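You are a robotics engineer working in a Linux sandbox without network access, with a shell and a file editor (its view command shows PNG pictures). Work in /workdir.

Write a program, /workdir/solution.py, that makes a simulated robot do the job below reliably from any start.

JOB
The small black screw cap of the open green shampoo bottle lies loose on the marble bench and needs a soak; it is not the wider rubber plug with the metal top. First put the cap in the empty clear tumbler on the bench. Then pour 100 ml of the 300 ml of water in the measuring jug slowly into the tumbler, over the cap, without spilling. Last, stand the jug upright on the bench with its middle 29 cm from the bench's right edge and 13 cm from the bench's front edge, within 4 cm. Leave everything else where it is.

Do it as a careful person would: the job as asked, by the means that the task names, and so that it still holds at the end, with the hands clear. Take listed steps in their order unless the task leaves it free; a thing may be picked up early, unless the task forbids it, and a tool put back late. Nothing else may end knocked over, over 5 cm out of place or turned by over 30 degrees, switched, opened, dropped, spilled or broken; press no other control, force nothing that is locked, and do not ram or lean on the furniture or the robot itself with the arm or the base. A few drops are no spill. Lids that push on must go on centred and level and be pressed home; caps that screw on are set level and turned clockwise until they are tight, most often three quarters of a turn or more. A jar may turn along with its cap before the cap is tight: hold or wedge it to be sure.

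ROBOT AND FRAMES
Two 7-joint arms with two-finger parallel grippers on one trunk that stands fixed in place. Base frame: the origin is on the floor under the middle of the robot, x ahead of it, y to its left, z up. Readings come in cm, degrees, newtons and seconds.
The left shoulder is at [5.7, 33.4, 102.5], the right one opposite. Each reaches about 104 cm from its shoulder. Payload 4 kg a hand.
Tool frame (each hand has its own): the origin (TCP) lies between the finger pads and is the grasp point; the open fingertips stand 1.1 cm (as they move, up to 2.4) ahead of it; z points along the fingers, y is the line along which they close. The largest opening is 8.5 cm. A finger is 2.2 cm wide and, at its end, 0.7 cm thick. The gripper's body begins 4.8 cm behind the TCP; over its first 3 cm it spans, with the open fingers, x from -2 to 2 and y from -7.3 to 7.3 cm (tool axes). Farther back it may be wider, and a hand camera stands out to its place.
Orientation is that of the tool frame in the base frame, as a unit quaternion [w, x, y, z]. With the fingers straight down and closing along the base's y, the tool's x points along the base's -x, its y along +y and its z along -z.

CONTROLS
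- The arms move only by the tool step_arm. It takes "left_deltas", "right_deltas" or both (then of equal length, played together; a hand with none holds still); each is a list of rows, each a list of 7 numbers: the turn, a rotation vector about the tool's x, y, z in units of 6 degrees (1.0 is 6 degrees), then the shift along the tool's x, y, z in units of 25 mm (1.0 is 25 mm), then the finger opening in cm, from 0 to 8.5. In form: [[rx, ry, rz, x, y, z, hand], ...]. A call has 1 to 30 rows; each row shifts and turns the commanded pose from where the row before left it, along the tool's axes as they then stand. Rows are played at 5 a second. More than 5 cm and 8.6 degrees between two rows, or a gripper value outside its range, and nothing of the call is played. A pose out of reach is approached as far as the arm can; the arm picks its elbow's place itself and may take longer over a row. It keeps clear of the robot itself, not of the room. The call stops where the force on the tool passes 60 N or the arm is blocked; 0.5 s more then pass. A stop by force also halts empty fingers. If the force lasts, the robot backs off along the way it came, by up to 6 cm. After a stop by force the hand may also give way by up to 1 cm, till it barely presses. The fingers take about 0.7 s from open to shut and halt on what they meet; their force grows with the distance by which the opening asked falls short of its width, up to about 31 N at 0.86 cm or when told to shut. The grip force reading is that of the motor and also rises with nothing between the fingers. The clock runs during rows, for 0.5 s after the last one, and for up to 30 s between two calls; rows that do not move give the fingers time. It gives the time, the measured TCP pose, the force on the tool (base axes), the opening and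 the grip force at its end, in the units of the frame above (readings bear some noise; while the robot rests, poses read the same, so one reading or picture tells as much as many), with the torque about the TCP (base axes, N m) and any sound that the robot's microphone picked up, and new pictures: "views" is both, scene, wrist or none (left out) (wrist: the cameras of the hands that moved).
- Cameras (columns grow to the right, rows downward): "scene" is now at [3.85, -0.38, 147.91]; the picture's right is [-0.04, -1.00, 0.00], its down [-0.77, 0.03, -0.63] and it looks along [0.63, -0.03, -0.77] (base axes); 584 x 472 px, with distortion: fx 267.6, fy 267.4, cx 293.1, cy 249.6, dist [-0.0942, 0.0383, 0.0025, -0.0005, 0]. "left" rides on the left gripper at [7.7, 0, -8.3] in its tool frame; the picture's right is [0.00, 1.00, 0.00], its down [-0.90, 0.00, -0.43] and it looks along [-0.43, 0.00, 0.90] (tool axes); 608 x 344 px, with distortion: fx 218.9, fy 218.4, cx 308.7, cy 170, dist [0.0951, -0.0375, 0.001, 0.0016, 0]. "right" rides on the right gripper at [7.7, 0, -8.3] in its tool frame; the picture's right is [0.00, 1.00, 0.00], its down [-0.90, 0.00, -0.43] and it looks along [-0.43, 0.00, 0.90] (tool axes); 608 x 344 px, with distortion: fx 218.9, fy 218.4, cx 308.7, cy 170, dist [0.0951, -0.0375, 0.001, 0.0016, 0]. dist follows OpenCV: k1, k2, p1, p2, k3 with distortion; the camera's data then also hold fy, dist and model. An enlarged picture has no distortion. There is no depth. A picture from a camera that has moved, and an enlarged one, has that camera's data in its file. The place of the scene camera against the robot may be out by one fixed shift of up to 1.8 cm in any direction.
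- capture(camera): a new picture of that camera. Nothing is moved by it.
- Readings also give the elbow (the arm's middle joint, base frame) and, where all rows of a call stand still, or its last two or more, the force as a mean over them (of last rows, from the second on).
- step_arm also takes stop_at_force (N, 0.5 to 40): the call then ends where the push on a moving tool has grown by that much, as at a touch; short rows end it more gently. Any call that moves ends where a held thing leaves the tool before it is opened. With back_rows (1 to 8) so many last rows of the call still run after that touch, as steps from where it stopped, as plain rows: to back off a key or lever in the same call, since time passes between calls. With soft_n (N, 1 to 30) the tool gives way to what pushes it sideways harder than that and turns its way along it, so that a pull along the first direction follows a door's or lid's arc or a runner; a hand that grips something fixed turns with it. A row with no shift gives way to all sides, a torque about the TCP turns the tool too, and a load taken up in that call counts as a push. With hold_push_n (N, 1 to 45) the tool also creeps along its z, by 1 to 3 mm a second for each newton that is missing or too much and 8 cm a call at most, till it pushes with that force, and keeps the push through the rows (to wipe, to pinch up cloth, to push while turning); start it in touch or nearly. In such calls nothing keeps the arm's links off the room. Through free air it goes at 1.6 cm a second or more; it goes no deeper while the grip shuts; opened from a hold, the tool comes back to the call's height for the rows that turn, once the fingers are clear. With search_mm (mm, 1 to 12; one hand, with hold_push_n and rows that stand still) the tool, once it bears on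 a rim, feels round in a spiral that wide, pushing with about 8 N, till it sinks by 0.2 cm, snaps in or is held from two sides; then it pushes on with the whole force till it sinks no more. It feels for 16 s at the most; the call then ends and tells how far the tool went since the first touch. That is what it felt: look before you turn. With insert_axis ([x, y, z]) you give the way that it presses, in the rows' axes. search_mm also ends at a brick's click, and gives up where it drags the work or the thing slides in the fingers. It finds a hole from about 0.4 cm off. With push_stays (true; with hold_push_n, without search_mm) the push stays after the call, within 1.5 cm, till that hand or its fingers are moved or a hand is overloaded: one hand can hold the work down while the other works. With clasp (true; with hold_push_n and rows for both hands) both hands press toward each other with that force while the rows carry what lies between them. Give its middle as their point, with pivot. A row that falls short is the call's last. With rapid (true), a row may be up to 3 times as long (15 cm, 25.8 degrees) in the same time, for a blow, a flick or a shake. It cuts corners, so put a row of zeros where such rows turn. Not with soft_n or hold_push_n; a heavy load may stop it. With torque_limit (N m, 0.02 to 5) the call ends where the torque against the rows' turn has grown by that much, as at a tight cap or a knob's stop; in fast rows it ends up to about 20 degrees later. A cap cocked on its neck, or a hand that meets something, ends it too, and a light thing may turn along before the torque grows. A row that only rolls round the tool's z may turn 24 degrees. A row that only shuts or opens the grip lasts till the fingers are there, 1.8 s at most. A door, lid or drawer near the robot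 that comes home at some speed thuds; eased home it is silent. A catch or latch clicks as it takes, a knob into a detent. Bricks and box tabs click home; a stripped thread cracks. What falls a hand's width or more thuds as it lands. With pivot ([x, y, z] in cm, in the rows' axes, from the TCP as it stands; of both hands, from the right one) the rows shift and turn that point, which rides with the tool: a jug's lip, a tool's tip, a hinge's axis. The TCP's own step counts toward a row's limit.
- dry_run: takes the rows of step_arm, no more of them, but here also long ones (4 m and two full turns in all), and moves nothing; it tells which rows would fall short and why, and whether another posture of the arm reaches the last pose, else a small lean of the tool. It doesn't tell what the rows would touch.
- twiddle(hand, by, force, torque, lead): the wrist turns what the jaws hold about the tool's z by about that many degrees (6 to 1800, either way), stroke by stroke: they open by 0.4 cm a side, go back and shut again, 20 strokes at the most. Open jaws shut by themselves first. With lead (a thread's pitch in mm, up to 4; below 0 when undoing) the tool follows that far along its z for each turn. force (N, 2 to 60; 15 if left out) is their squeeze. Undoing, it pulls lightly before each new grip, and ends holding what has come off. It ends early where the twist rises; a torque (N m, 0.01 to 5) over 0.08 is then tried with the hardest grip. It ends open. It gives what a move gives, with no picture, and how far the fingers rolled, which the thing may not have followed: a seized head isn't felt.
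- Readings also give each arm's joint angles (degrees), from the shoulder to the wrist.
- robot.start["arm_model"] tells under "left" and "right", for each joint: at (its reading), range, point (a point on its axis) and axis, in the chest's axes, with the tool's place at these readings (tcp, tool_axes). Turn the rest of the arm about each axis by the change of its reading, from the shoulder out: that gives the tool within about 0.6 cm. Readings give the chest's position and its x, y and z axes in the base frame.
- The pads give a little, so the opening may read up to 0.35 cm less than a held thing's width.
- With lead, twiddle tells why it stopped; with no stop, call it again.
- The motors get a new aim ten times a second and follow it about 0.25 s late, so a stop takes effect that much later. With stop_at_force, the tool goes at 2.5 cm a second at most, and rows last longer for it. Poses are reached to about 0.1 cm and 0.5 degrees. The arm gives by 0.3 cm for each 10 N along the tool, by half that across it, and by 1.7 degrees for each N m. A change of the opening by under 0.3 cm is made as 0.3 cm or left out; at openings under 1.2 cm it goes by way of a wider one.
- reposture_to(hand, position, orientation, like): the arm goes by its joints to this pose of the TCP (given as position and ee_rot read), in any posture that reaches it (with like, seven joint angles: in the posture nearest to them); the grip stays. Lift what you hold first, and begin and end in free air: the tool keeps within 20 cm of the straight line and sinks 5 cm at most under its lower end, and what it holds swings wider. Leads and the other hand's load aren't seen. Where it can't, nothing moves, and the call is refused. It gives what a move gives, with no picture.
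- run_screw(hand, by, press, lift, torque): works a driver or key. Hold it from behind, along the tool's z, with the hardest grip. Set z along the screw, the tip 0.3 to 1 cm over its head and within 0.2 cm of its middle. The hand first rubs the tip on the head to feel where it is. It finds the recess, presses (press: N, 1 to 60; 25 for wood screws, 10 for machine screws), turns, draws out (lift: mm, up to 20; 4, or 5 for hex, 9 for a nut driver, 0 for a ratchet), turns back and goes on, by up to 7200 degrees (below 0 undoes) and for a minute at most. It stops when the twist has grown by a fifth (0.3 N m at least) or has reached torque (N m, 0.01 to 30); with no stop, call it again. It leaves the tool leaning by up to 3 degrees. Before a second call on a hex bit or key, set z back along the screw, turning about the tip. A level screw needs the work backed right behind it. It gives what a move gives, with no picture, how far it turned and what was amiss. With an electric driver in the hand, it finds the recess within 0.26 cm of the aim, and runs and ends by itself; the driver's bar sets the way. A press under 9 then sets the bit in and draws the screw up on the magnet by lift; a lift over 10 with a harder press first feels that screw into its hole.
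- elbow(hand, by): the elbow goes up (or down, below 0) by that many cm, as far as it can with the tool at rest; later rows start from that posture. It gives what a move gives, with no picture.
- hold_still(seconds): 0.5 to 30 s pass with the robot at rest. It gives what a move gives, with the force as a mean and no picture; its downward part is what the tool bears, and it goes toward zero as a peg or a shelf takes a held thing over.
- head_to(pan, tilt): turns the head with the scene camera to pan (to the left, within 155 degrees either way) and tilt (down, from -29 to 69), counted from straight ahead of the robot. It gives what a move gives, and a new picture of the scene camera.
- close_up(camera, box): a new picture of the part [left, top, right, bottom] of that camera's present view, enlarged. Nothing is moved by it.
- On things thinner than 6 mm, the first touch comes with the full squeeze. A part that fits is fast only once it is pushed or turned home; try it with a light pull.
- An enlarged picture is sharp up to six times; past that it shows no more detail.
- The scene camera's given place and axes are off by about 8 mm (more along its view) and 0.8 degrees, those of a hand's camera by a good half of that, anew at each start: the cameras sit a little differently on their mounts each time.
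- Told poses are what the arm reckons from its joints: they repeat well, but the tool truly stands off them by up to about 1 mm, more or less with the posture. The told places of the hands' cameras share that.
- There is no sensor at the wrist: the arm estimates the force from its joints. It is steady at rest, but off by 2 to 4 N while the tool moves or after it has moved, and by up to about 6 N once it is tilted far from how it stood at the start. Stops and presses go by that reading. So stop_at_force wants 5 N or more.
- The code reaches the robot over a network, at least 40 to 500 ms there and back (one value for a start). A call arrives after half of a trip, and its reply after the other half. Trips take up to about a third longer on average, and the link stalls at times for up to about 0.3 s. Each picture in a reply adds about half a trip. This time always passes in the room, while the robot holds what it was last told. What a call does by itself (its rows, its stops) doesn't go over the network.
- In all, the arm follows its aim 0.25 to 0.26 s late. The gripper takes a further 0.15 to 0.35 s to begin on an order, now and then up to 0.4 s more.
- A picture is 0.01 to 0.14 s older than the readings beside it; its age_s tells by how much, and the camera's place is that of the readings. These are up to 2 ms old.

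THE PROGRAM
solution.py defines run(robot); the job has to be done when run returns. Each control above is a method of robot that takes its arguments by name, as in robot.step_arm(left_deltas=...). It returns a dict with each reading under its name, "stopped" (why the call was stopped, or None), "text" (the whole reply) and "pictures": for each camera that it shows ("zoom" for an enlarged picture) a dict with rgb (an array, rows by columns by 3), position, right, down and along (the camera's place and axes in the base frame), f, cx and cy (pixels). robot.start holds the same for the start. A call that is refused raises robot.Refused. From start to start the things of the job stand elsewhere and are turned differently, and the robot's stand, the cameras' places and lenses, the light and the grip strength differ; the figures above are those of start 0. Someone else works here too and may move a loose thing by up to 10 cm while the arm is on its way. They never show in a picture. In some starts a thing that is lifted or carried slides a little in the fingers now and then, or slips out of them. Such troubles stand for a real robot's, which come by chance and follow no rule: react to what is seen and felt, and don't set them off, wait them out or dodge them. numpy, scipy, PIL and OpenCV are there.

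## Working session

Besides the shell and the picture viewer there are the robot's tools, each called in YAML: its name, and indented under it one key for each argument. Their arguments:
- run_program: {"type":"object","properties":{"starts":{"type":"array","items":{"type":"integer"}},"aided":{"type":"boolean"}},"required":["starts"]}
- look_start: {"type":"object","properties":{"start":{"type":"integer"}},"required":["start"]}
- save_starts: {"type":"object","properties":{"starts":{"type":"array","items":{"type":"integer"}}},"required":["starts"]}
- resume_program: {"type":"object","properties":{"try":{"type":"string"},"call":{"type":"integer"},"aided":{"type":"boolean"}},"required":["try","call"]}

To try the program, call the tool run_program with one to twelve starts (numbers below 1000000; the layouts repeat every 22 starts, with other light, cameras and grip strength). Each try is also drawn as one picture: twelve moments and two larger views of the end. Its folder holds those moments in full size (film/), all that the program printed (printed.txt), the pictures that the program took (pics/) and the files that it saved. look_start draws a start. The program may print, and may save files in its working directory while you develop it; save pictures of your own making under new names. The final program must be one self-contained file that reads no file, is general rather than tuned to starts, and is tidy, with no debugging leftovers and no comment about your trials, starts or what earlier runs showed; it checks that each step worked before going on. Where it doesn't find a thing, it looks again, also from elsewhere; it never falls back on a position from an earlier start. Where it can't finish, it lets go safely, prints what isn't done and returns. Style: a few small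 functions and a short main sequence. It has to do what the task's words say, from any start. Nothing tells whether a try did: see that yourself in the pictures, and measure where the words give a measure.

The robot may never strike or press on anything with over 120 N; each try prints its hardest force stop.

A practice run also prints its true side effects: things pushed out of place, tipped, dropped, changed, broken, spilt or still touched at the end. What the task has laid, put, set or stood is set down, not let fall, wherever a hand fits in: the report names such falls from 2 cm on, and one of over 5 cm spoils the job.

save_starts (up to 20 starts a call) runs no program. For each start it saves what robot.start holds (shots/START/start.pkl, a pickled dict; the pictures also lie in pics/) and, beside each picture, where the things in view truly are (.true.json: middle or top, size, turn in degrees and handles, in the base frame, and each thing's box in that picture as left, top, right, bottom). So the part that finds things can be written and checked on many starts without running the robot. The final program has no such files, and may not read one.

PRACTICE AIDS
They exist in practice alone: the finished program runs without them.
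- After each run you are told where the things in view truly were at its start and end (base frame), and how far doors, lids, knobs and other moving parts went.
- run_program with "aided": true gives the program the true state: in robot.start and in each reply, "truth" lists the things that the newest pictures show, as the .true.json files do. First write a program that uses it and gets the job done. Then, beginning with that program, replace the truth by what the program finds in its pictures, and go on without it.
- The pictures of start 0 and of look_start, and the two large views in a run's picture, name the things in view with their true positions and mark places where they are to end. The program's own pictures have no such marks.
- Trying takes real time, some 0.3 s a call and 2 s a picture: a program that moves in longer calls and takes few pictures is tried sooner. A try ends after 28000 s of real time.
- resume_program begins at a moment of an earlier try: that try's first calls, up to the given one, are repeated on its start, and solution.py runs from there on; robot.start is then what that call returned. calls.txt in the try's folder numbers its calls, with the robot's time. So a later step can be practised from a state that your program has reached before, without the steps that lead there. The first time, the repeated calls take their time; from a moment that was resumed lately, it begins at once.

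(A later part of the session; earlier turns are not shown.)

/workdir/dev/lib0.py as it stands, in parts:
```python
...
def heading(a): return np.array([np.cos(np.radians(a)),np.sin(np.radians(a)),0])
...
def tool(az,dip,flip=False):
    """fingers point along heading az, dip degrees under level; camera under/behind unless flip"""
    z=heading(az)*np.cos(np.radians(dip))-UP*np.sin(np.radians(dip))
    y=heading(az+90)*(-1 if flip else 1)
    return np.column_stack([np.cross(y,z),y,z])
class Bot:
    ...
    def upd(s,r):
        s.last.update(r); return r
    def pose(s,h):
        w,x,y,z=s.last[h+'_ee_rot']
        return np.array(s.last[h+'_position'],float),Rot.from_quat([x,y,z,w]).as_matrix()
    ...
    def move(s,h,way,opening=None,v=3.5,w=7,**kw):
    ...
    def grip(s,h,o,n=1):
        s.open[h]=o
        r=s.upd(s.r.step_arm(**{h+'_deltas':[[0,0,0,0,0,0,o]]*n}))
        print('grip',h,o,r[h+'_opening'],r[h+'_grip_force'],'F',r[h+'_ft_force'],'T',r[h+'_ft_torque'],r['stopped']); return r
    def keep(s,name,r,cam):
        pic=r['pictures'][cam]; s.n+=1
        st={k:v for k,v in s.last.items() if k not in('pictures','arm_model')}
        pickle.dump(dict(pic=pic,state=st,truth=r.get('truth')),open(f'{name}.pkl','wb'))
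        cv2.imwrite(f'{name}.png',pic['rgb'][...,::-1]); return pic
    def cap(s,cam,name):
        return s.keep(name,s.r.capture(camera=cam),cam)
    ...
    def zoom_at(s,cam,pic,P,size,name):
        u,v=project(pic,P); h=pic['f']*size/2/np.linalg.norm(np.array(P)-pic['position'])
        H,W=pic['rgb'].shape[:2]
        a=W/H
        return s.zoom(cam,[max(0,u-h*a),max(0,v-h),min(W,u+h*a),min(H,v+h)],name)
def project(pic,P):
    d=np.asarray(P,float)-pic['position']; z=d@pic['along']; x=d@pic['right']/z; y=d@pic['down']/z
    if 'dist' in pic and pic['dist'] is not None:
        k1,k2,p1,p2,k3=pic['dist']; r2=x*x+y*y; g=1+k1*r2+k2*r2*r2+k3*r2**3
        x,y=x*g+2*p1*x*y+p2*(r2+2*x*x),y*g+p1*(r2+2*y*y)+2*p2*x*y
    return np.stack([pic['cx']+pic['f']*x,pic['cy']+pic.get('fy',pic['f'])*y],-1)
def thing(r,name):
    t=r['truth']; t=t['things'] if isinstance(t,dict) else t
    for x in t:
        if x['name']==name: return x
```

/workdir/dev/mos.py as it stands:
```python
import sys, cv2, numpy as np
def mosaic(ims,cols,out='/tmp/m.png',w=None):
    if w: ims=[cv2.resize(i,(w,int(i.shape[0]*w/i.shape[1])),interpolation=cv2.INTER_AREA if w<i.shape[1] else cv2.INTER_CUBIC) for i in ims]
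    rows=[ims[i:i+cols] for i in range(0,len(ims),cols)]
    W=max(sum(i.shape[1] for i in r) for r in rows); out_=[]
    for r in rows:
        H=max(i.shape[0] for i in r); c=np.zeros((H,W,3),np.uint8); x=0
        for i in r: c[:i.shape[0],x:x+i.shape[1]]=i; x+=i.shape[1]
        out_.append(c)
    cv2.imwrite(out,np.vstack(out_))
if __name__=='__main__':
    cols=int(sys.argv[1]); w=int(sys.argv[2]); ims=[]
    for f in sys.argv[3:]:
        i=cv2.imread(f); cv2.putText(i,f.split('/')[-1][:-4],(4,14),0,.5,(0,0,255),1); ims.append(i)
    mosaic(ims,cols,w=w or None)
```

View /tmp/m.png

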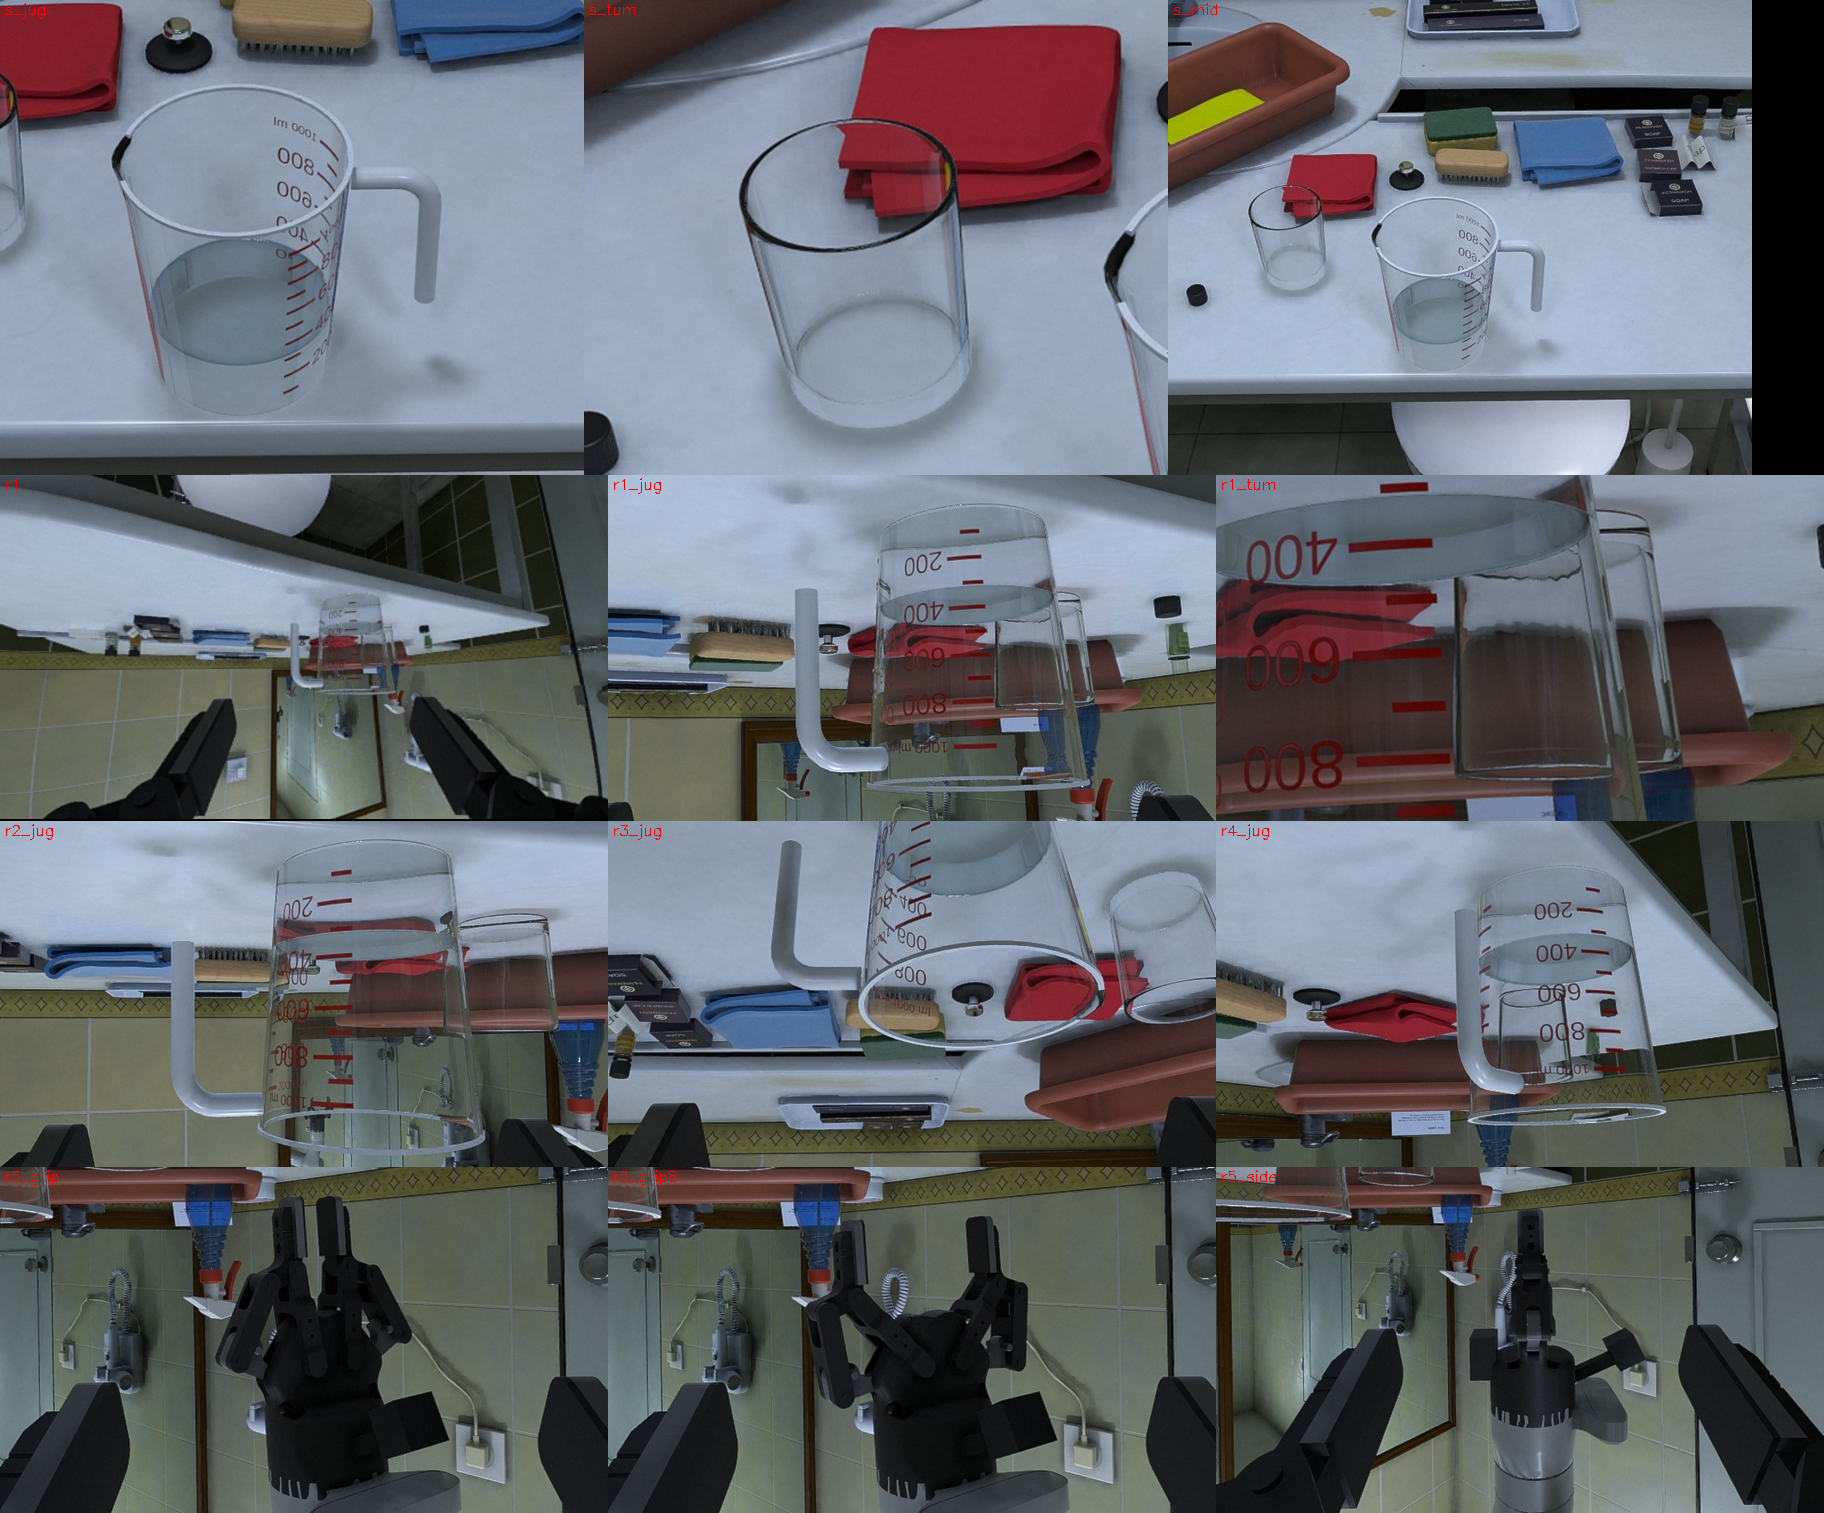

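```bash
cd /workdir; cat > dev/kin.py <<'EOF'
import numpy as np
from scipy.spatial.transform import Rotation as Rot
class Arm:
    def __init__(s,start,h):
        m=start['arm_model'][h]; C=np.array(start['chest axes']).T; o=np.array(start['chest position'])
        s.at=np.array(m['at']); s.lo,s.hi=np.array(m['range']).T
        s.pt=np.array(m['point'])@C.T+o; s.ax=np.array(m['axis'])@C.T; s.ax/=np.linalg.norm(s.ax,axis=1)[:,None]
        s.tcp=C@m['tcp']+o; s.R=C@np.array(m['tool_axes']).T
    def fk(s,q):
        q=np.atleast_2d(q); n=len(q); R=np.tile(np.eye(3),(n,1,1)); t=np.zeros((n,3)); P=[];A=[]
        for j in range(7):
            P.append(R@s.pt[j]+t); A.append(R@s.ax[j])
            R=R@Rot.from_rotvec(np.radians(q[:,j]-s.at[j])[:,None]*s.ax[j]).as_matrix(); t=P[-1]-R@s.pt[j]
        return R@s.tcp+t,R@s.R,np.stack(P,1),np.stack(A,1)
    def ik(s,q,p,R,it=30,clip=True):
        q=np.atleast_2d(q).astype(float).copy()
        for _ in range(it):
            t,T,P,A=s.fk(q)
            e=np.hstack([p-t,30*Rot.from_matrix(R@T.transpose(0,2,1)).as_rotvec()])
            J=np.concatenate([np.cross(A,t[:,None]-P),30*A],2)
            d=np.degrees(J@np.linalg.solve(J.transpose(0,2,1)@J+4*np.eye(6),e[...,None]))[...,0]
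            q+=d/np.maximum(1,abs(d).max(1,keepdims=True)/25)
            if clip: q=np.clip(q,s.lo,s.hi)
        return q,np.linalg.norm(e,axis=1)
    def margin(s,q): return np.minimum(q-s.lo,s.hi-q)
    def solve(s,p,R,n=100,seed=0):
        q=np.random.default_rng(seed).uniform(s.lo,s.hi,(n,7)); q,e=s.ik(q,p,R,50); return q[e<.1]
    def follow(s,q,way):
        out=[];E=[]
        for p,R in way:
            q,e=s.ik(q,p,R,5); out.append(q);E.append(e)
        return np.array(out),np.array(E)
EOF
cat > /tmp/t.py <<'EOF'
import sys; sys.path.insert(0,'/workdir/dev')
from lib0 import *; from kin import *
st=pickle.load(open('shots/0/start.pkl','rb')); a=Arm(st,'right')
q=st['right_joint angles']; p,R,P,A=a.fk(q); print(p,R,P)
print(a.follow(q,[(p[0]+[0,-k*.75,0],R[0]) for k in range(11)])[0][-1], [-62.0, 20.9, -88.6, 91.5, 20.8, 88.0, 152.8])
st=pickle.load(open('shots/10/start.pkl','rb')); a=Arm(st,'right')
q=st['right_joint angles']; p,R,P,A=a.fk(q); print(q)
print(a.follow(q,[(p[0]+k*(np.array([35,-50,115])-p[0]),R[0]) for k in np.linspace(0,1,30)])[0][-1], [82.6, -29.6, 74.1, 85.9, 28.7, 101.4, 175.5])
print(a.fk([138.5, -53.7, 93.5, 144.9, 136.1, 56.8, 72.0])[0],[ 51.09, -15.29,  94.73])
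print(a.fk([0]*7)[2], a.fk([0]*7)[3],a.fk([0]*7)[:2])
a=Arm(st,'left');print(a.fk([0]*7)[2], a.fk([0]*7)[3],a.fk([0]*7)[:2])
for i in range(22):
    st=pickle.load(open(f'shots/{i}/start.pkl','rb')); print(st['left_joint angles'],st['right_joint angles'])
EOF
python3 /tmp/t.py
```

```text
[[ 39.34 -23.72 110.3 ]] [[[-1. -0. -0.]
  [-0.  1.  0.]
  [ 0.  0. -1.]]] [[[  6.   -32.99  89.65]
  [  5.62 -33.37 102.49]
  [ 10.2  -38.86 122.28]
  [ 14.87 -43.43 142.29]
  [ 31.   -30.23 141.67]
  [ 39.36 -23.75 141.25]
  [ 39.35 -23.73 124.51]]]
[[-62.    20.75 -88.59  91.48  20.72  88.11 152.84]] [-62.0, 20.9, -88.6, 91.5, 20.8, 88.0, 152.8]
[33.1, 5.1, 0.0, 73.8, 0.0, 101.2, 147.0]
[[ 82.81 -29.45  74.01  85.87  28.87 101.49 175.  ]] [82.6, -29.6, 74.1, 85.9, 28.7, 101.4, 175.5]
[[ 51.1  -15.34  94.74]] [51.09, -15.29, 94.73]
[[[  5.98 -33.01  89.65]
  [  5.98 -33.55 102.49]
  [  5.98 -34.19 123.53]
  [  5.98 -33.55 144.56]
  [  5.99 -32.91 165.41]
  [  5.98 -32.89 176.  ]
  [  5.98 -32.87 192.74]]] [[[ 0.  0.  1.]
  [ 0.  1.  0.]
  [ 0. -0. -1.]
  [ 0.  1. -0.]
  [ 0. -0. -1.]
  [ 0.  1. -0.]
  [ 0. -0. -1.]]] (array([[  5.98, -32.86, 206.95]]), array([[[-1., -0., -0.],
        [ 0., -1.,  0.],
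        [-0.,  0.,  1.]]]))
[[[  6.    32.99  89.65]
  [  5.99  33.53 102.49]
  [  6.    34.17 123.53]
  [  6.    33.53 144.56]
  [  5.99  32.89 165.41]
  [  6.    32.87 176.  ]
  [  6.    32.85 192.74]]] [[[ 0.  0. -1.]
  [ 0.  1.  0.]
  [-0. -0.  1.]
  [ 0.  1. -0.]
  [ 0. -0.  1.]
  [ 0.  1. -0.]
  [-0.  0.  1.]]] (array([[  6.  ,  32.84, 206.95]]), array([[[-1., -0., -0.],
        [ 0., -1.,  0.],
        [-0.,  0.,  1.]]]))
[-34.8, 4.3, 7.2, 87.4, -0.6, 88.4, -138.0] [-45.1, 19.8, -82.4, 89.7, 19.6, 87.7, 142.4]
[-1.3, 13.0, -31.5, 73.3, 6.8, 95.5, 151.2] [31.4, 2.2, 0.6, 77.9, 0.0, 99.9, 149.3]
[-45.7, 4.8, 1.0, 86.7, -0.1, 88.7, -133.3] [33.5, 5.5, -0.3, 75.7, 0.0, 98.7, 146.2]
[1.1, 9.5, -23.0, 78.2, 3.7, 93.0, 156.4] [-21.4, 23.7, -68.1, 81.1, 22.0, 89.5, 134.9]
[-0.4, 14.4, -32.4, 75.1, 7.6, 92.7, 149.2] [32.9, 5.1, -0.8, 79.7, 0.0, 95.1, 146.3]
[-28.1, 5.0, 25.4, 77.7, -2.1, 97.8, -127.0] [34.0, 4.7, 0.8, 79.8, -0.1, 95.5, 146.8]
[-33.9, 4.7, 8.4, 91.1, -0.8, 84.2, -137.8] [134.1, -19.4, 92.6, 79.1, 19.7, 99.3, 142.0]
[-43.0, 4.7, 1.5, 87.1, -0.2, 88.2, -135.6] [-1.0, 17.5, -37.1, 79.0, 10.4, 87.0, 144.6]
[-6.7, 15.9, -42.0, 76.2, 10.6, 91.7, 146.2] [30.7, 5.6, -3.0, 72.2, 0.3, 102.3, 146.4]
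[118.9, -15.3, 85.4, 78.7, 15.6, 102.0, 149.7] [17.8, 20.8, -20.1, 71.7, 7.0, 88.7, 143.2]
[-30.9, 5.7, 21.9, 71.3, -2.2, 103.3, -127.8] [33.1, 5.1, 0.0, 73.8, 0.0, 101.2, 147.0]
[-31.8, 5.1, 18.3, 75.9, -1.7, 99.2, -130.2] [6.0, 19.2, -32.2, 75.8, 10.1, 87.8, 143.0]
[6.1, 12.1, -21.1, 78.1, 4.3, 90.8, 153.3] [37.5, 10.0, -0.4, 76.4, 0.1, 93.6, 142.1]
[-39.7, 5.1, 9.6, 76.3, -0.9, 98.6, -130.8] [6.1, 20.5, -34.2, 74.5, 11.3, 88.4, 141.0]
[-55.9, 4.6, -5.1, 84.5, 0.4, 90.8, -129.3] [8.3, 20.4, -31.4, 74.0, 10.5, 88.4, 141.6]
[-56.8, 32.5, -93.7, 86.8, 32.5, 94.8, 145.4] [40.2, 14.5, -0.4, 61.0, 0.1, 104.5, 139.5]
[-43.4, 5.0, -3.8, 81.1, 0.3, 93.9, -140.3] [-37.5, 22.2, -79.7, 87.1, 21.9, 88.9, 138.0]
[-32.9, 4.9, 14.6, 77.8, -1.2, 97.5, -132.8] [35.6, 6.5, 0.8, 79.5, -0.1, 94.0, 145.2]
[-47.5, 4.8, 0.6, 90.9, -0.1, 84.2, -131.9] [35.5, 9.7, -1.4, 67.0, 0.2, 103.3, 143.1]
[106.6, -25.0, 63.9, 85.8, 23.1, 104.6, 141.2] [11.8, 20.6, -27.5, 73.1, 9.3, 88.4, 142.0]
[27.6, 4.8, -5.4, 71.5, 0.5, 103.7, 147.1] [39.1, 12.3, -0.1, 67.4, 0.0, 100.3, 140.8]
[-37.9, 5.8, 18.6, 71.5, -1.9, 103.0, -124.0] [4.8, 17.2, -31.1, 72.2, 8.8, 93.0, 145.6]
```

```bash
cd /workdir; cat > /tmp/t2.py <<'EOF'
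import sys; sys.path.insert(0,'/workdir/dev')
from lib0 import *; from mos import mosaic
ims=[]
for n in ['r2_jug','r1_jug']:
    pic=pickle.load(open(f'runs/005_start10/{n}.pkl','rb'))['pic']
    # orthographic resample in the plane x=70.6
    s=45; ys=np.arange(-11,10,1/s); zs=np.arange(96.5,78.5,-1/s); Y,Z=np.meshgrid(ys,zs)
    uv=project(pic,np.stack([Y*0+70.6,Y,Z],-1)).astype(np.float32)
    im=cv2.remap(pic['rgb'][...,::-1],uv[...,0],uv[...,1],cv2.INTER_CUBIC)
    for y in range(-11,10): cv2.line(im,(int((y+11)*s),0),(int((y+11)*s),12),(0,255,255)); cv2.putText(im,str(y),(int((y+11)*s),24),0,.4,(0,255,255))
    for z in range(79,97): cv2.line(im,(0,int((96.5-z)*s)),(12,int((96.5-z)*s)),(0,255,255)); cv2.putText(im,str(z),(14,int((96.5-z)*s)),0,.4,(0,255,255))
    ims.append(im); print(pic['position'])
mosaic(ims,2)
EOF
python3 /tmp/t2.py
```

```text
[42.63 -8.6  89.53]
[ 41.12 -20.46  92.99]
```

View /tmp/m.png

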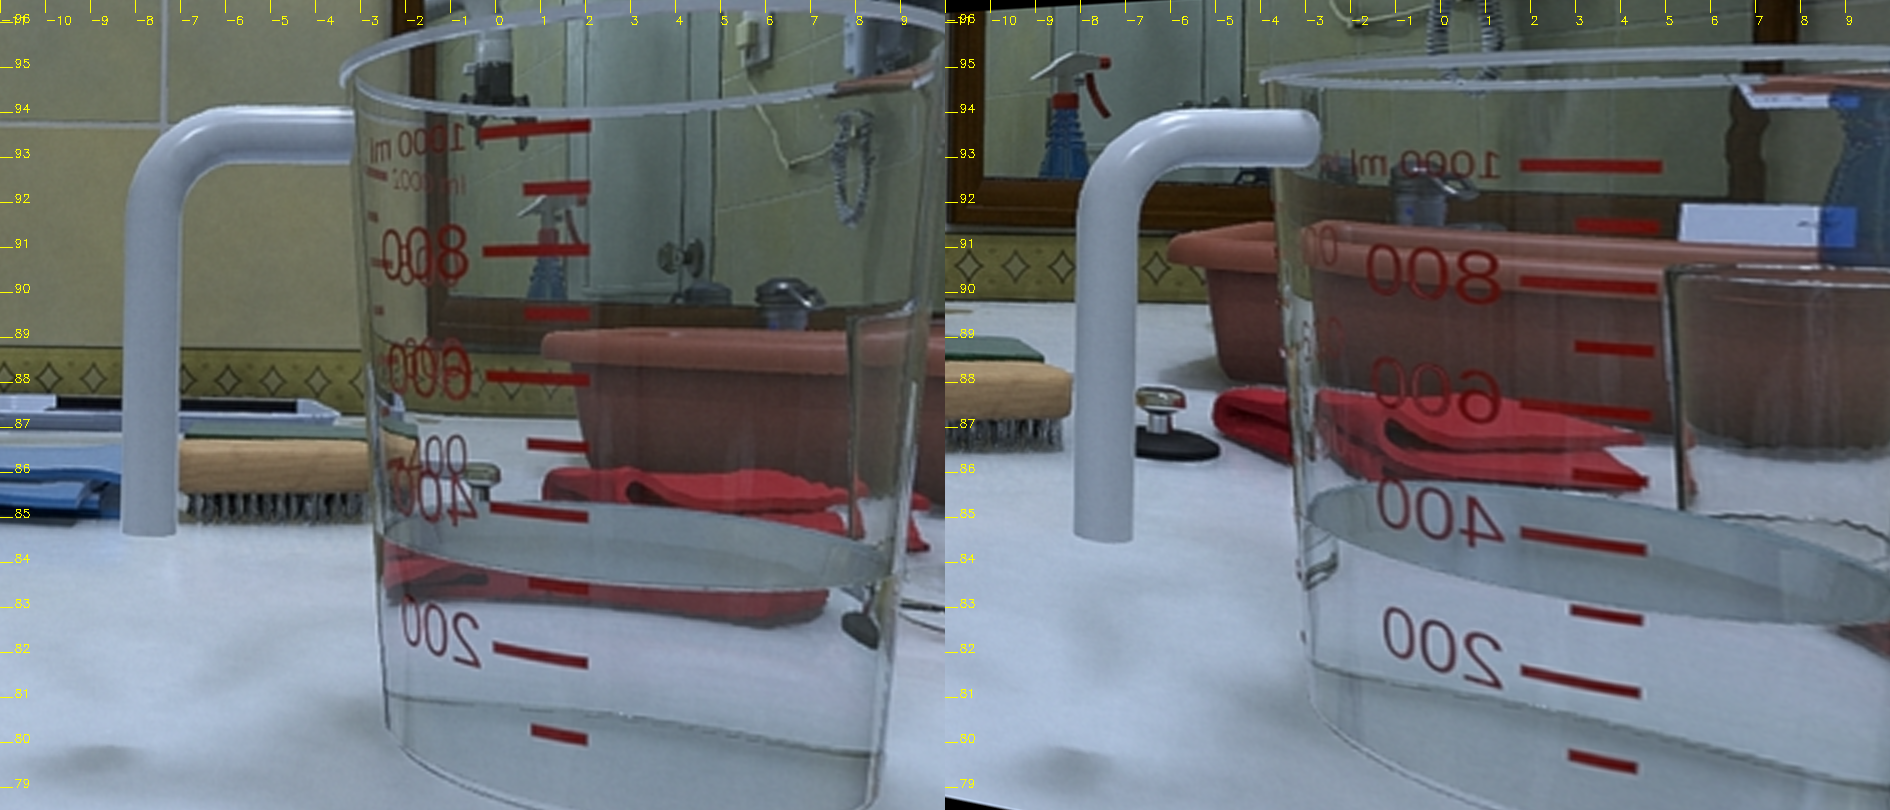

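```bash
cd /workdir; cat >> dev/lib0.py <<'EOF'
def T(az,dip): return tool(az,dip,True)
from kin import Arm
def dense(way,v=3.,w=6):
    out=[way[0]]
    for (p,R),(q,Q) in zip(way,way[1:]):
        p=np.array(p,float);q=np.array(q,float); rv=Rot.from_matrix(R.T@Q).as_rotvec()
        n=max(1,int(np.ceil(max(np.linalg.norm(q-p)/v,np.degrees(np.linalg.norm(rv))/w))))
        out+=[(p+(q-p)*k/n,R@Rot.from_rotvec(rv*k/n).as_matrix()) for k in range(1,n+1)]
    return out
def posture(b,h,way):
    a=Arm(b.r.start,h); q=a.solve(np.array(way[0][0],float),way[0][1],200)
    Q,E=a.follow(q,dense(way)); m=a.margin(Q).min((0,2)); el=np.min([a.fk(x)[2][:,3,2] for x in Q],0)
    sc=np.minimum(m,25)+np.minimum(el,125)-.03*abs(q-b.last[h+'_joint angles']).sum(1)-100*(E.max(0)>.2)-.02*abs(np.diff(Q,axis=0)).sum((0,2))
    i=sc.argmax(); print('posture',q[i],'margin',m[i],'elbow',el[i],'err',E[:,i].max(),'end',Q[-1,i]); return q[i]
def repost(b,h,way):
    q=posture(b,h,way); x,y,z,w=Rot.from_matrix(way[0][1]).as_quat()
    r=b.upd(b.r.reposture_to(hand=h,position=[float(v) for v in way[0][0]],orientation=[float(v) for v in (w,x,y,z)],like=[float(v) for v in q]))
    print('reposture',r['time_s'],r[h+'_position'],r[h+'_joint angles'],r['stopped'])
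def jugaxis(r):
    t=thing(r,'measuring jug'); c=np.array(t['centre']); c[2]=80; return c-2.45*heading(t['yaw']),t['yaw']
EOF
cat > solution.py <<'EOF'
import sys; sys.path.insert(0,'/workdir/dev')
from lib0 import *
def run(robot):
    b=Bot(robot); st=robot.start
    jug,yaw=jugaxis(st); tum=np.array(thing(st,'tumbler')['centre']); lid=np.array(thing(st,'lid')['centre'])
    tum[2]=80; lid[2]=80
    b.upd(robot.head_to(pan=0,tilt=42))
    repost(b,'right',[([45,-25,110],T(45,30)),([52,-12,92],T(50,-10))])
    b.move('right',[([52,-12,86],T(50,-15))])
    R=T(-15,90)
    repost(b,'left',[(lid+[0,0,25],R),(lid+[0,0,3],R),(tum+[0,0,15],R),(tum+[0,0,3],R)])
    b.move('left',[(lid+[0,0,9],R)],opening=5); pic=b.cap('left','l1')
    b.move('left',[(lid+[0,0,3.0],R)],v=1.5); pic=b.cap('left','l2')
    r=b.grip('left',0); pic=b.cap('left','l3'); pr=b.cap('right','r3'); b.zoom_at('right',pr,lid+[0,0,4],12,'r3z')
    b.move('left',[(lid+[0,0,17],R)]); pic=b.cap('left','l4'); print(thing(robot.capture(camera='scene'),'lid'))
    R=T(50,90)
    b.move('left',[(tum+[0,0,14],R)]); pic=b.cap('left','l5'); pr=b.cap('right','r5'); b.zoom_at('right',pr,tum+[0,0,17],16,'r5z')
    b.move('left',[(tum+[0,0,9],R)],v=1); pic=b.cap('left','l6')
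    b.move('left',[(tum+[0,0,3.6],R)],v=.25,stop_at_force=6); pic=b.cap('left','l7'); b.zoom_at('right',pr,tum+[0,0,7],16,'r7z')
    r=robot.capture(camera='scene');print(thing(r,'lid'),thing(r,'tumbler'))
    p,_=b.pose('left'); b.move('left',[(p+[0,0,.5],R)],v=.5)
    b.grip('left',2.6,3); b.zoom_at('right',pr,tum+[0,0,7],16,'r8z')
    b.move('left',[(tum+[0,0,20],R)],v=2)
    r=robot.capture(camera='scene');print(thing(r,'lid'),thing(r,'tumbler'))
EOF
```

```text
(no output)
```

run_program:
  starts: [0]
  aided: true

```text
start 0: the program crashed; ended at 14 s after 3 calls; force stops 0; side effects: none; picture: runs/006_start0/film.png
truly, at the start (base frame, cm): lid middle [72.0, 24.0, 80.8], turned -90.0 degrees; tumbler middle [66.2, 5.6, 84.6], turned 119.0 degrees; measuring jug middle [72.5, -20.8, 87.3], turned 158.0 degrees; front strip top [72.8, -2.7, 80.0], turned -90.0 degrees; bathroom door middle [27.5, 82.1, 100.4], turned to 0.0 degrees (shut 0.0, open 88.0); door knob middle [57.4, 81.5, 98.5], turned to -0.0 degrees (shut 0.0, open 60.0)
truly, at the end (base frame, cm): lid middle [72.0, 24.0, 80.8], turned -90.0 degrees; tumbler middle [66.2, 5.6, 84.6], turned 119.0 degrees; measuring jug middle [72.5, -20.8, 87.3], turned 158.0 degrees; front strip top [72.8, -2.7, 80.0], turned -90.0 degrees; bathroom door middle [27.5, 82.1, 100.4], turned to 0.0 degrees (shut 0.0, open 88.0); door knob middle [57.4, 81.5, 98.5], turned to -0.0 degrees (shut 0.0, open 60.0); empty soap box middle [88.7, -32.5, 80.8], turned -87.0 degrees; nail brush middle [94.5, -7.0, 81.7], turned -96.0 degrees; basin plug middle [94.0, 1.5, 81.3], turned -90.0 degrees
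truly, parts that move: bathroom door turns from 0 (shut) to 88 (open) degrees: 0 at the start, 0 to 0 on the way, 0 at the end; door knob turns from 0 (shut) to 60 (open) degrees: -0 at the start, -0 to -0 on the way, -0 at the end; empty soap box flap turns from 0 (shut) to 88 (open) degrees: 62 at the start, 62 to 62 on the way, 62 at the end
posture [ -93.8    48.93 -113.62  128.83   31.4    20.43   15.02] margin 0.2860323493569865 elbow 99.41205012247374 err 0.0001089137104456967 end [-46.61  94.87 -49.84 131.71  66.29 -55.64  50.12]
reposture 9.5 [45.02, -24.98, 109.99] [-93.9, 48.7, -113.4, 129.1, 30.8, 19.7, 15.7] None
move right t 14.1 p [ 51.9  -12.07  85.93] err [-0.1  -0.07 -0.07] rot [0.15 0.13 0.05] F [4.5, 0.3, 2.1] T [0.04, 0.18, 0.33] open 8.51 0.0 q [-63.2, 126.1, -61.3, 121.7, 86.4, -24.4, 50.8]
Traceback (most recent call last):
  File "solution.py", line 11, in run
    repost(b,'left',[(lid+[0,0,25],R),(lid+[0,0,3],R),(tum+[0,0,15],R),(tum+[0,0,3],R)])
    ~~~~~~^^^^^^^^^^^^^^^^^^^^^^^^^^^^^^^^^^^^^^^^^^^^^^^^^^^^^^^^^^^^^^^^^^^^^^^^^^^^^^
  File "/workdir/dev/lib0.py", line 83, in repost
    q=posture(b,h,way); x,y,z,w=Rot.from_matrix(way[0][1]).as_quat()
  File "/workdir/dev/lib0.py", line 81, in posture
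    i=sc.argmax(); print('posture',q[i],'margin',m[i],'elbow',el[i],'err',E[:,i].max(),'end',Q[-1,i]); return q[i]
ValueError: attempt to get argmax of an empty sequence
```

```bash
cd /workdir; sed -i 's/R=T(-15,90)/R=T(-15,80)/; s/R=T(50,90)/R=T(-15,90)/; s/(\[52,-12,92\],T(50,-10))/([58,-16,92],T(70,-5))/; s/(\[52,-12,86\],T(50,-15))/([56,-16,104],T(45,30)),([54,-8,90],T(50,0))/' solution.py; sed -i 's/\[(\[45,-25,110\],T(45,30)),(\[58,-16,92\],T(70,-5))\]/[([45,-25,110],T(45,30)),([54,-8,90],T(50,0))]/; s/(\[56,-16,104\],T(45,30)),//' solution.py; sed -n 8,12p solution.py
```

```text
    repost(b,'right',[([45,-25,110],T(45,30)),([54,-8,90],T(50,0))])
    b.move('right',[([54,-8,90],T(50,0))])
    R=T(-15,80)
    repost(b,'left',[(lid+[0,0,25],R),(lid+[0,0,3],R),(tum+[0,0,15],R),(tum+[0,0,3],R)])
    b.move('left',[(lid+[0,0,9],R)],opening=5); pic=b.cap('left','l1')
```

run_program:
  starts: [0]
  aided: true

```text
start 0: the program ran to its end; ended at 51 s after 30 calls; force stops 0; side effects: none; picture: runs/007_start0/film.png
truly, at the start (base frame, cm): lid middle [72.0, 24.0, 80.8], turned -90.0 degrees; tumbler middle [66.2, 5.6, 84.6], turned 119.0 degrees; measuring jug middle [72.5, -20.8, 87.3], turned 158.0 degrees; front strip top [72.8, -2.7, 80.0], turned -90.0 degrees; bathroom door middle [27.5, 82.1, 100.4], turned to 0.0 degrees (shut 0.0, open 88.0); door knob middle [57.4, 81.5, 98.5], turned to -0.0 degrees (shut 0.0, open 60.0)
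truly, at the end (base frame, cm): lid middle [65.6, 5.8, 82.0], turned -92.0 degrees; tumbler middle [66.2, 5.6, 84.6], turned 119.0 degrees; measuring jug middle [72.5, -20.8, 87.3], turned 158.0 degrees; front strip top [72.8, -2.7, 80.0], turned -90.0 degrees; toilet cloth middle [92.3, 10.9, 81.2], its own corners [[87.6, 16.7, 80.3], [87.1, 15.7, 80.8], [85.5, 14.9, 81.0], [87.4, 16.6, 82.0]], 28% lying open; basin plug middle [94.0, 1.5, 81.3], turned -90.0 degrees; nail brush middle [94.5, -7.0, 81.7], turned -96.0 degrees; shampoo miniature middle [62.3, 38.1, 82.7], turned 40.0 degrees; sponge middle [103.0, -5.5, 81.6]; empty soap box middle [88.7, -32.5, 80.8], turned -87.0 degrees
truly, parts that move: bathroom door turns from 0 (shut) to 88 (open) degrees: 0 at the start, 0 to 0 on the way, 0 at the end; door knob turns from 0 (shut) to 60 (open) degrees: -0 at the start, -0 to -0 on the way, -0 at the end; empty soap box flap turns from 0 (shut) to 88 (open) degrees: 62 at the start, 62 to 62 on the way, 62 at the end; spray trigger turns from 0 (shut) to 20 (open) degrees: -0 at the start, -0 to -0 on the way, -0 at the end
sture 24.8 [72.04, 23.98, 105.04] [7.0, 45.6, -0.3, 37.8, -1.2, 86.6, 8.0] None
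move left t 26.8 p [71.87 23.99 88.94] err [-0.13 -0.01 -0.06] rot [-0.05  0.16  0.35] F [1.6, -0.3, -1.2] T [0.02, 0.18, -0.11] open 5.04 0.1 q [6.9, 48.9, -0.5, 61.0, -0.9, 60.4, 7.8]
move left t 28.7 p [72.05 23.97 82.97] err [ 0.05 -0.03 -0.03] rot [-0.04 -0.06 -0.11] F [-0.5, -0.8, -1.6] T [0.07, -0.12, -0.01] open 5.04 0.0 q [6.7, 52.7, -0.8, 64.9, -0.9, 52.5, 8.4]
grip left 0 2.04 30.9 F [0.8, -0.2, -1.0] T [0.0, 0.11, -0.02] None
move left t 34.4 p [72.01 24.04 97.02] err [0.01 0.04 0.02] rot [-0.04 -0.06 -0.11] F [1.3, -0.9, -1.1] T [0.11, 0.23, -0.2] open 2.04 30.8 q [6.8, 45.7, -0.7, 52.3, -0.8, 72.1, 8.1]
{'name': 'lid', 'centre': [72.0, 24.1, 94.9], 'size': [2.1, 2.1, 1.6], 'yaw': -91.0, 'tilt': 0, 'foot_top_z': [94.1, 95.7]}
move left t 37.2 p [66.24  5.58 94.03] err [ 0.04 -0.02  0.03] rot [ 0.23 -0.03  0.18] F [1.1, -1.1, 0.8] T [0.21, 0.27, -0.24] open 2.04 30.7 q [24.4, 55.7, 0.3, 36.6, -0.4, 87.7, -9.4]
move left t 40.4 p [66.2   5.57 88.97] err [ 0.   -0.03 -0.03] rot [-0.08  0.24  0.07] F [-0.6, 0.6, 0.0] T [-0.03, -0.04, 0.05] open 2.04 30.7 q [24.5, 57.1, 0.3, 42.9, -0.2, 80.3, -9.4]
STOP stopped in row 10 (left hand): the force on the tool changed by as much as was asked; the commanded pose now lies on the row's line, as far along as the tool got
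move left t 43.6 p [66.16  5.57 87.25] err [-0.04 -0.03  3.65] rot [0.03 0.23 0.18] F [0.7, -0.5, 3.0] T [0.01, 0.07, 0.07] open 2.04 30.2 q [24.5, 57.6, 0.2, 44.8, -0.2, 77.7, -9.5]
{'name': 'lid', 'centre': [65.8, 5.7, 85.1], 'size': [2.1, 2.1, 1.6], 'yaw': -91.0, 'tilt': 10, 'foot_top_z': [84.1, 86.2]} {'name': 'tumbler', 'centre': [66.2, 5.6, 84.6], 'size': [8.0, 7.8, 9.2], 'yaw': 119.0, 'tilt': 0, 'foot_top_z': [80.0, 89.2]}
move left t 45.8 p [66.17  5.54 87.8 ] err [ 0.01 -0.03  0.05] rot [-0.14 -0.21 -0.29] F [-0.3, -0.9, -1.1] T [0.13, 0.07, -0.07] open 2.04 30.7 q [24.6, 57.1, 0.2, 45.0, 0.0, 77.8, -9.2]
grip left 2.6 2.63 0.1 F [-0.3, -0.6, -0.6] T [0.06, 0.07, -0.05] None
move left t 50.1 p [66.19  5.63 99.98] err [-0.01  0.03 -0.02] rot [-0.13 -0.1  -0.17] F [0.5, -0.6, -0.8] T [0.09, 0.2, -0.08] open 2.63 0.0 q [24.5, 56.3, 0.5, 24.2, -0.3, 99.3, -9.1]
{'name': 'lid', 'centre': [65.6, 5.8, 82.0], 'size': [2.1, 2.1, 1.6], 'yaw': -92.0, 'tilt': 0, 'foot_top_z': [81.2, 82.8]} {'name': 'tumbler', 'centre': [66.2, 5.6, 84.6], 'size': [8.0, 7.8, 9.2], 'yaw': 119.0, 'tilt': 0, 'foot_top_z': [80.0, 89.2]}
```

```bash
cd /workdir/runs/007_start0; python3 ../../dev/mos.py 3 0 l1.png l2.png l3.png l4.png l5.png l7.png r5z.png r7z.png r8z.png
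```

```text
(no output)
```

View /tmp/m.png

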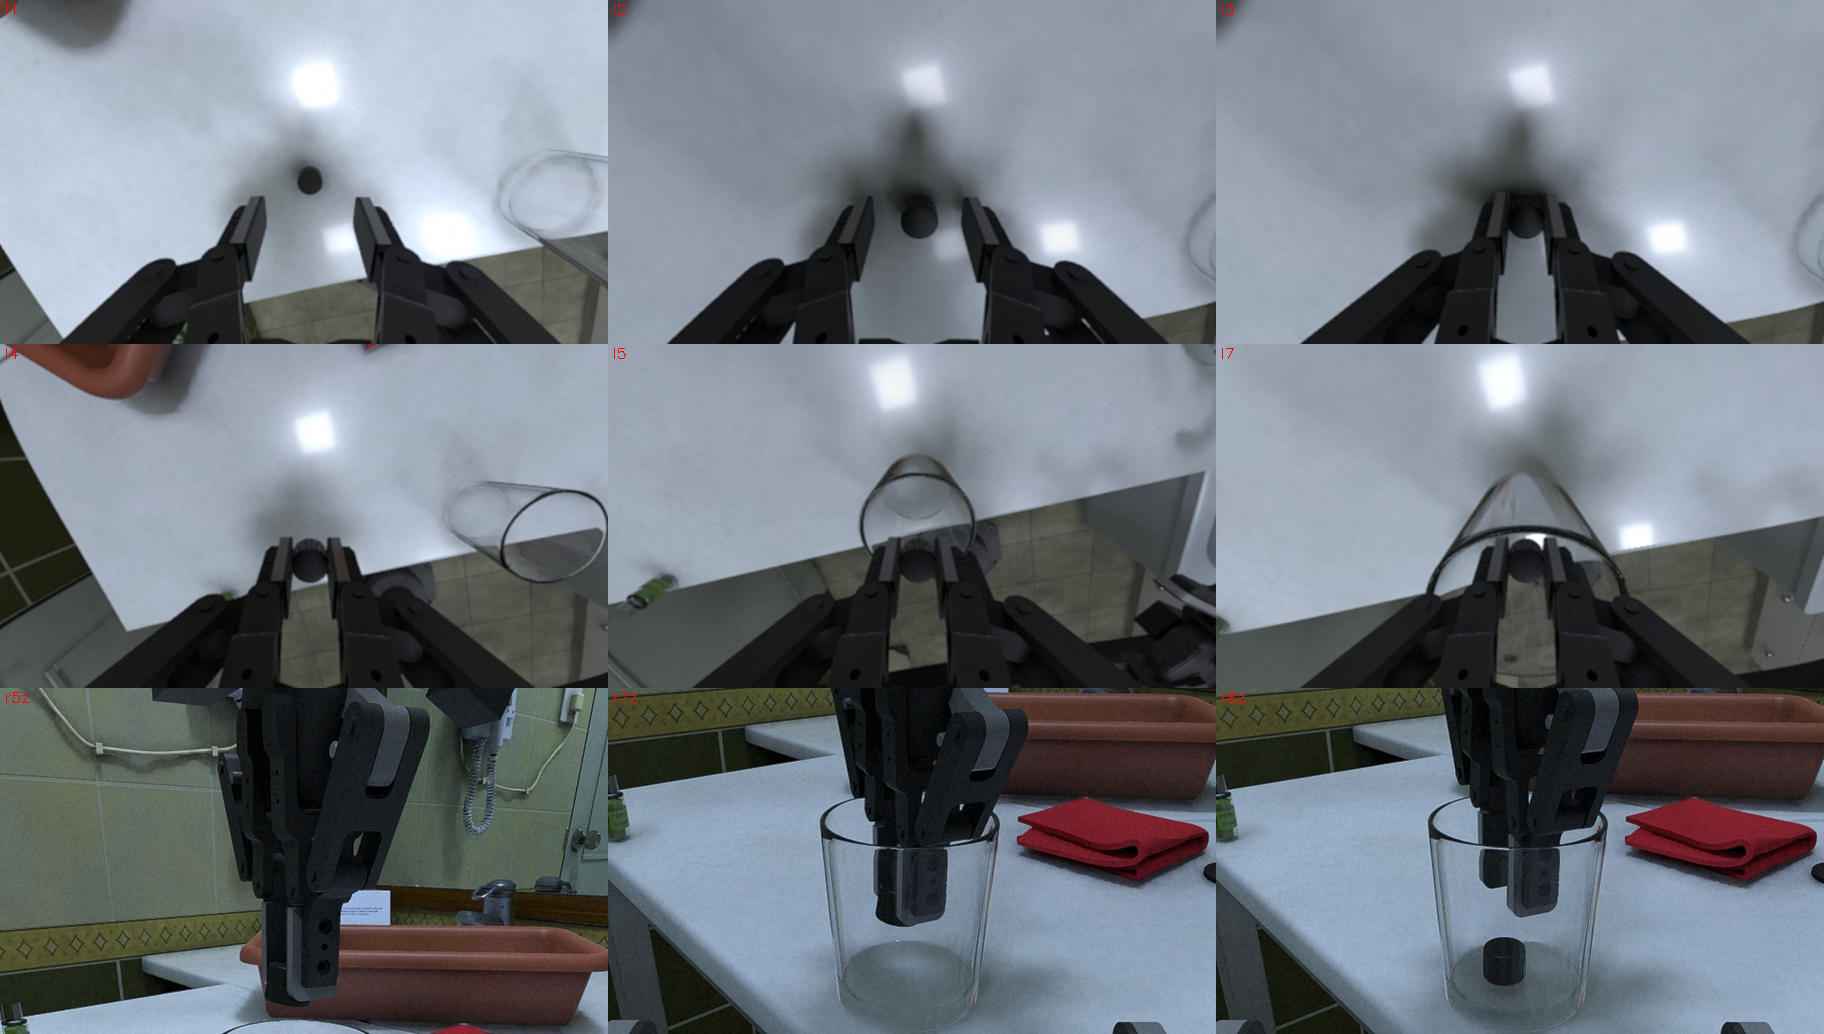

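```bash
cd /workdir; cat > solution.py <<'EOF'
import sys; sys.path.insert(0,'/workdir/dev')
from lib0 import *
def run(robot):
    b=Bot(robot); st=robot.start
    jug,yaw=jugaxis(st); tum=np.array(thing(st,'tumbler')['centre']); tum[2]=80
    b.upd(robot.head_to(pan=0,tilt=42))
    b.move('right',[([40,-45,115],b.pose('right')[1])])
    first=True
    for dip,zg,deep in [(5,9.5,0.8),(30,10,0.5),(55,11.5,0.3),(80,12,0)]:
        R=T(yaw+180,dip); g=jug+heading(yaw)*10.1+[0,0,zg]+R[:,2]*deep
        pre=g-R[:,2]*7
        if first: repost(b,'left',[(pre+[0,0,18],R),(pre,R),(g,R),(g+[0,0,10],T(yaw+180,80))]); first=False
        b.move('left',[(pre,R)],opening=4); b.cap('left',f'pre{dip}')
        b.move('left',[(g,R)],v=1.5)
        r=b.grip('left',0); print(thing(robot.capture(camera='scene'),'measuring jug'))
        b.move('left',[(g+[0,0,3],R)],v=.6); b.cap('left',f'lift{dip}')
        r=robot.capture(camera='scene');print(thing(r,'measuring jug')); b.zoom_at('scene',r['pictures']['scene'],g,25,f's{dip}')
        r=robot.hold_still(seconds=10); print(r['left_mean force'],r['left_ft_torque'],thing(robot.capture(camera='scene'),'measuring jug'))
        b.move('left',[(g+[0,0,.1],R)],v=.6)
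        b.grip('left',4,3)
        b.move('left',[(pre,R)],v=1.5)
        r=robot.capture(camera='scene');print(thing(r,'measuring jug')); jug,yaw=jugaxis(r)
EOF
```

```text
(no output)
```

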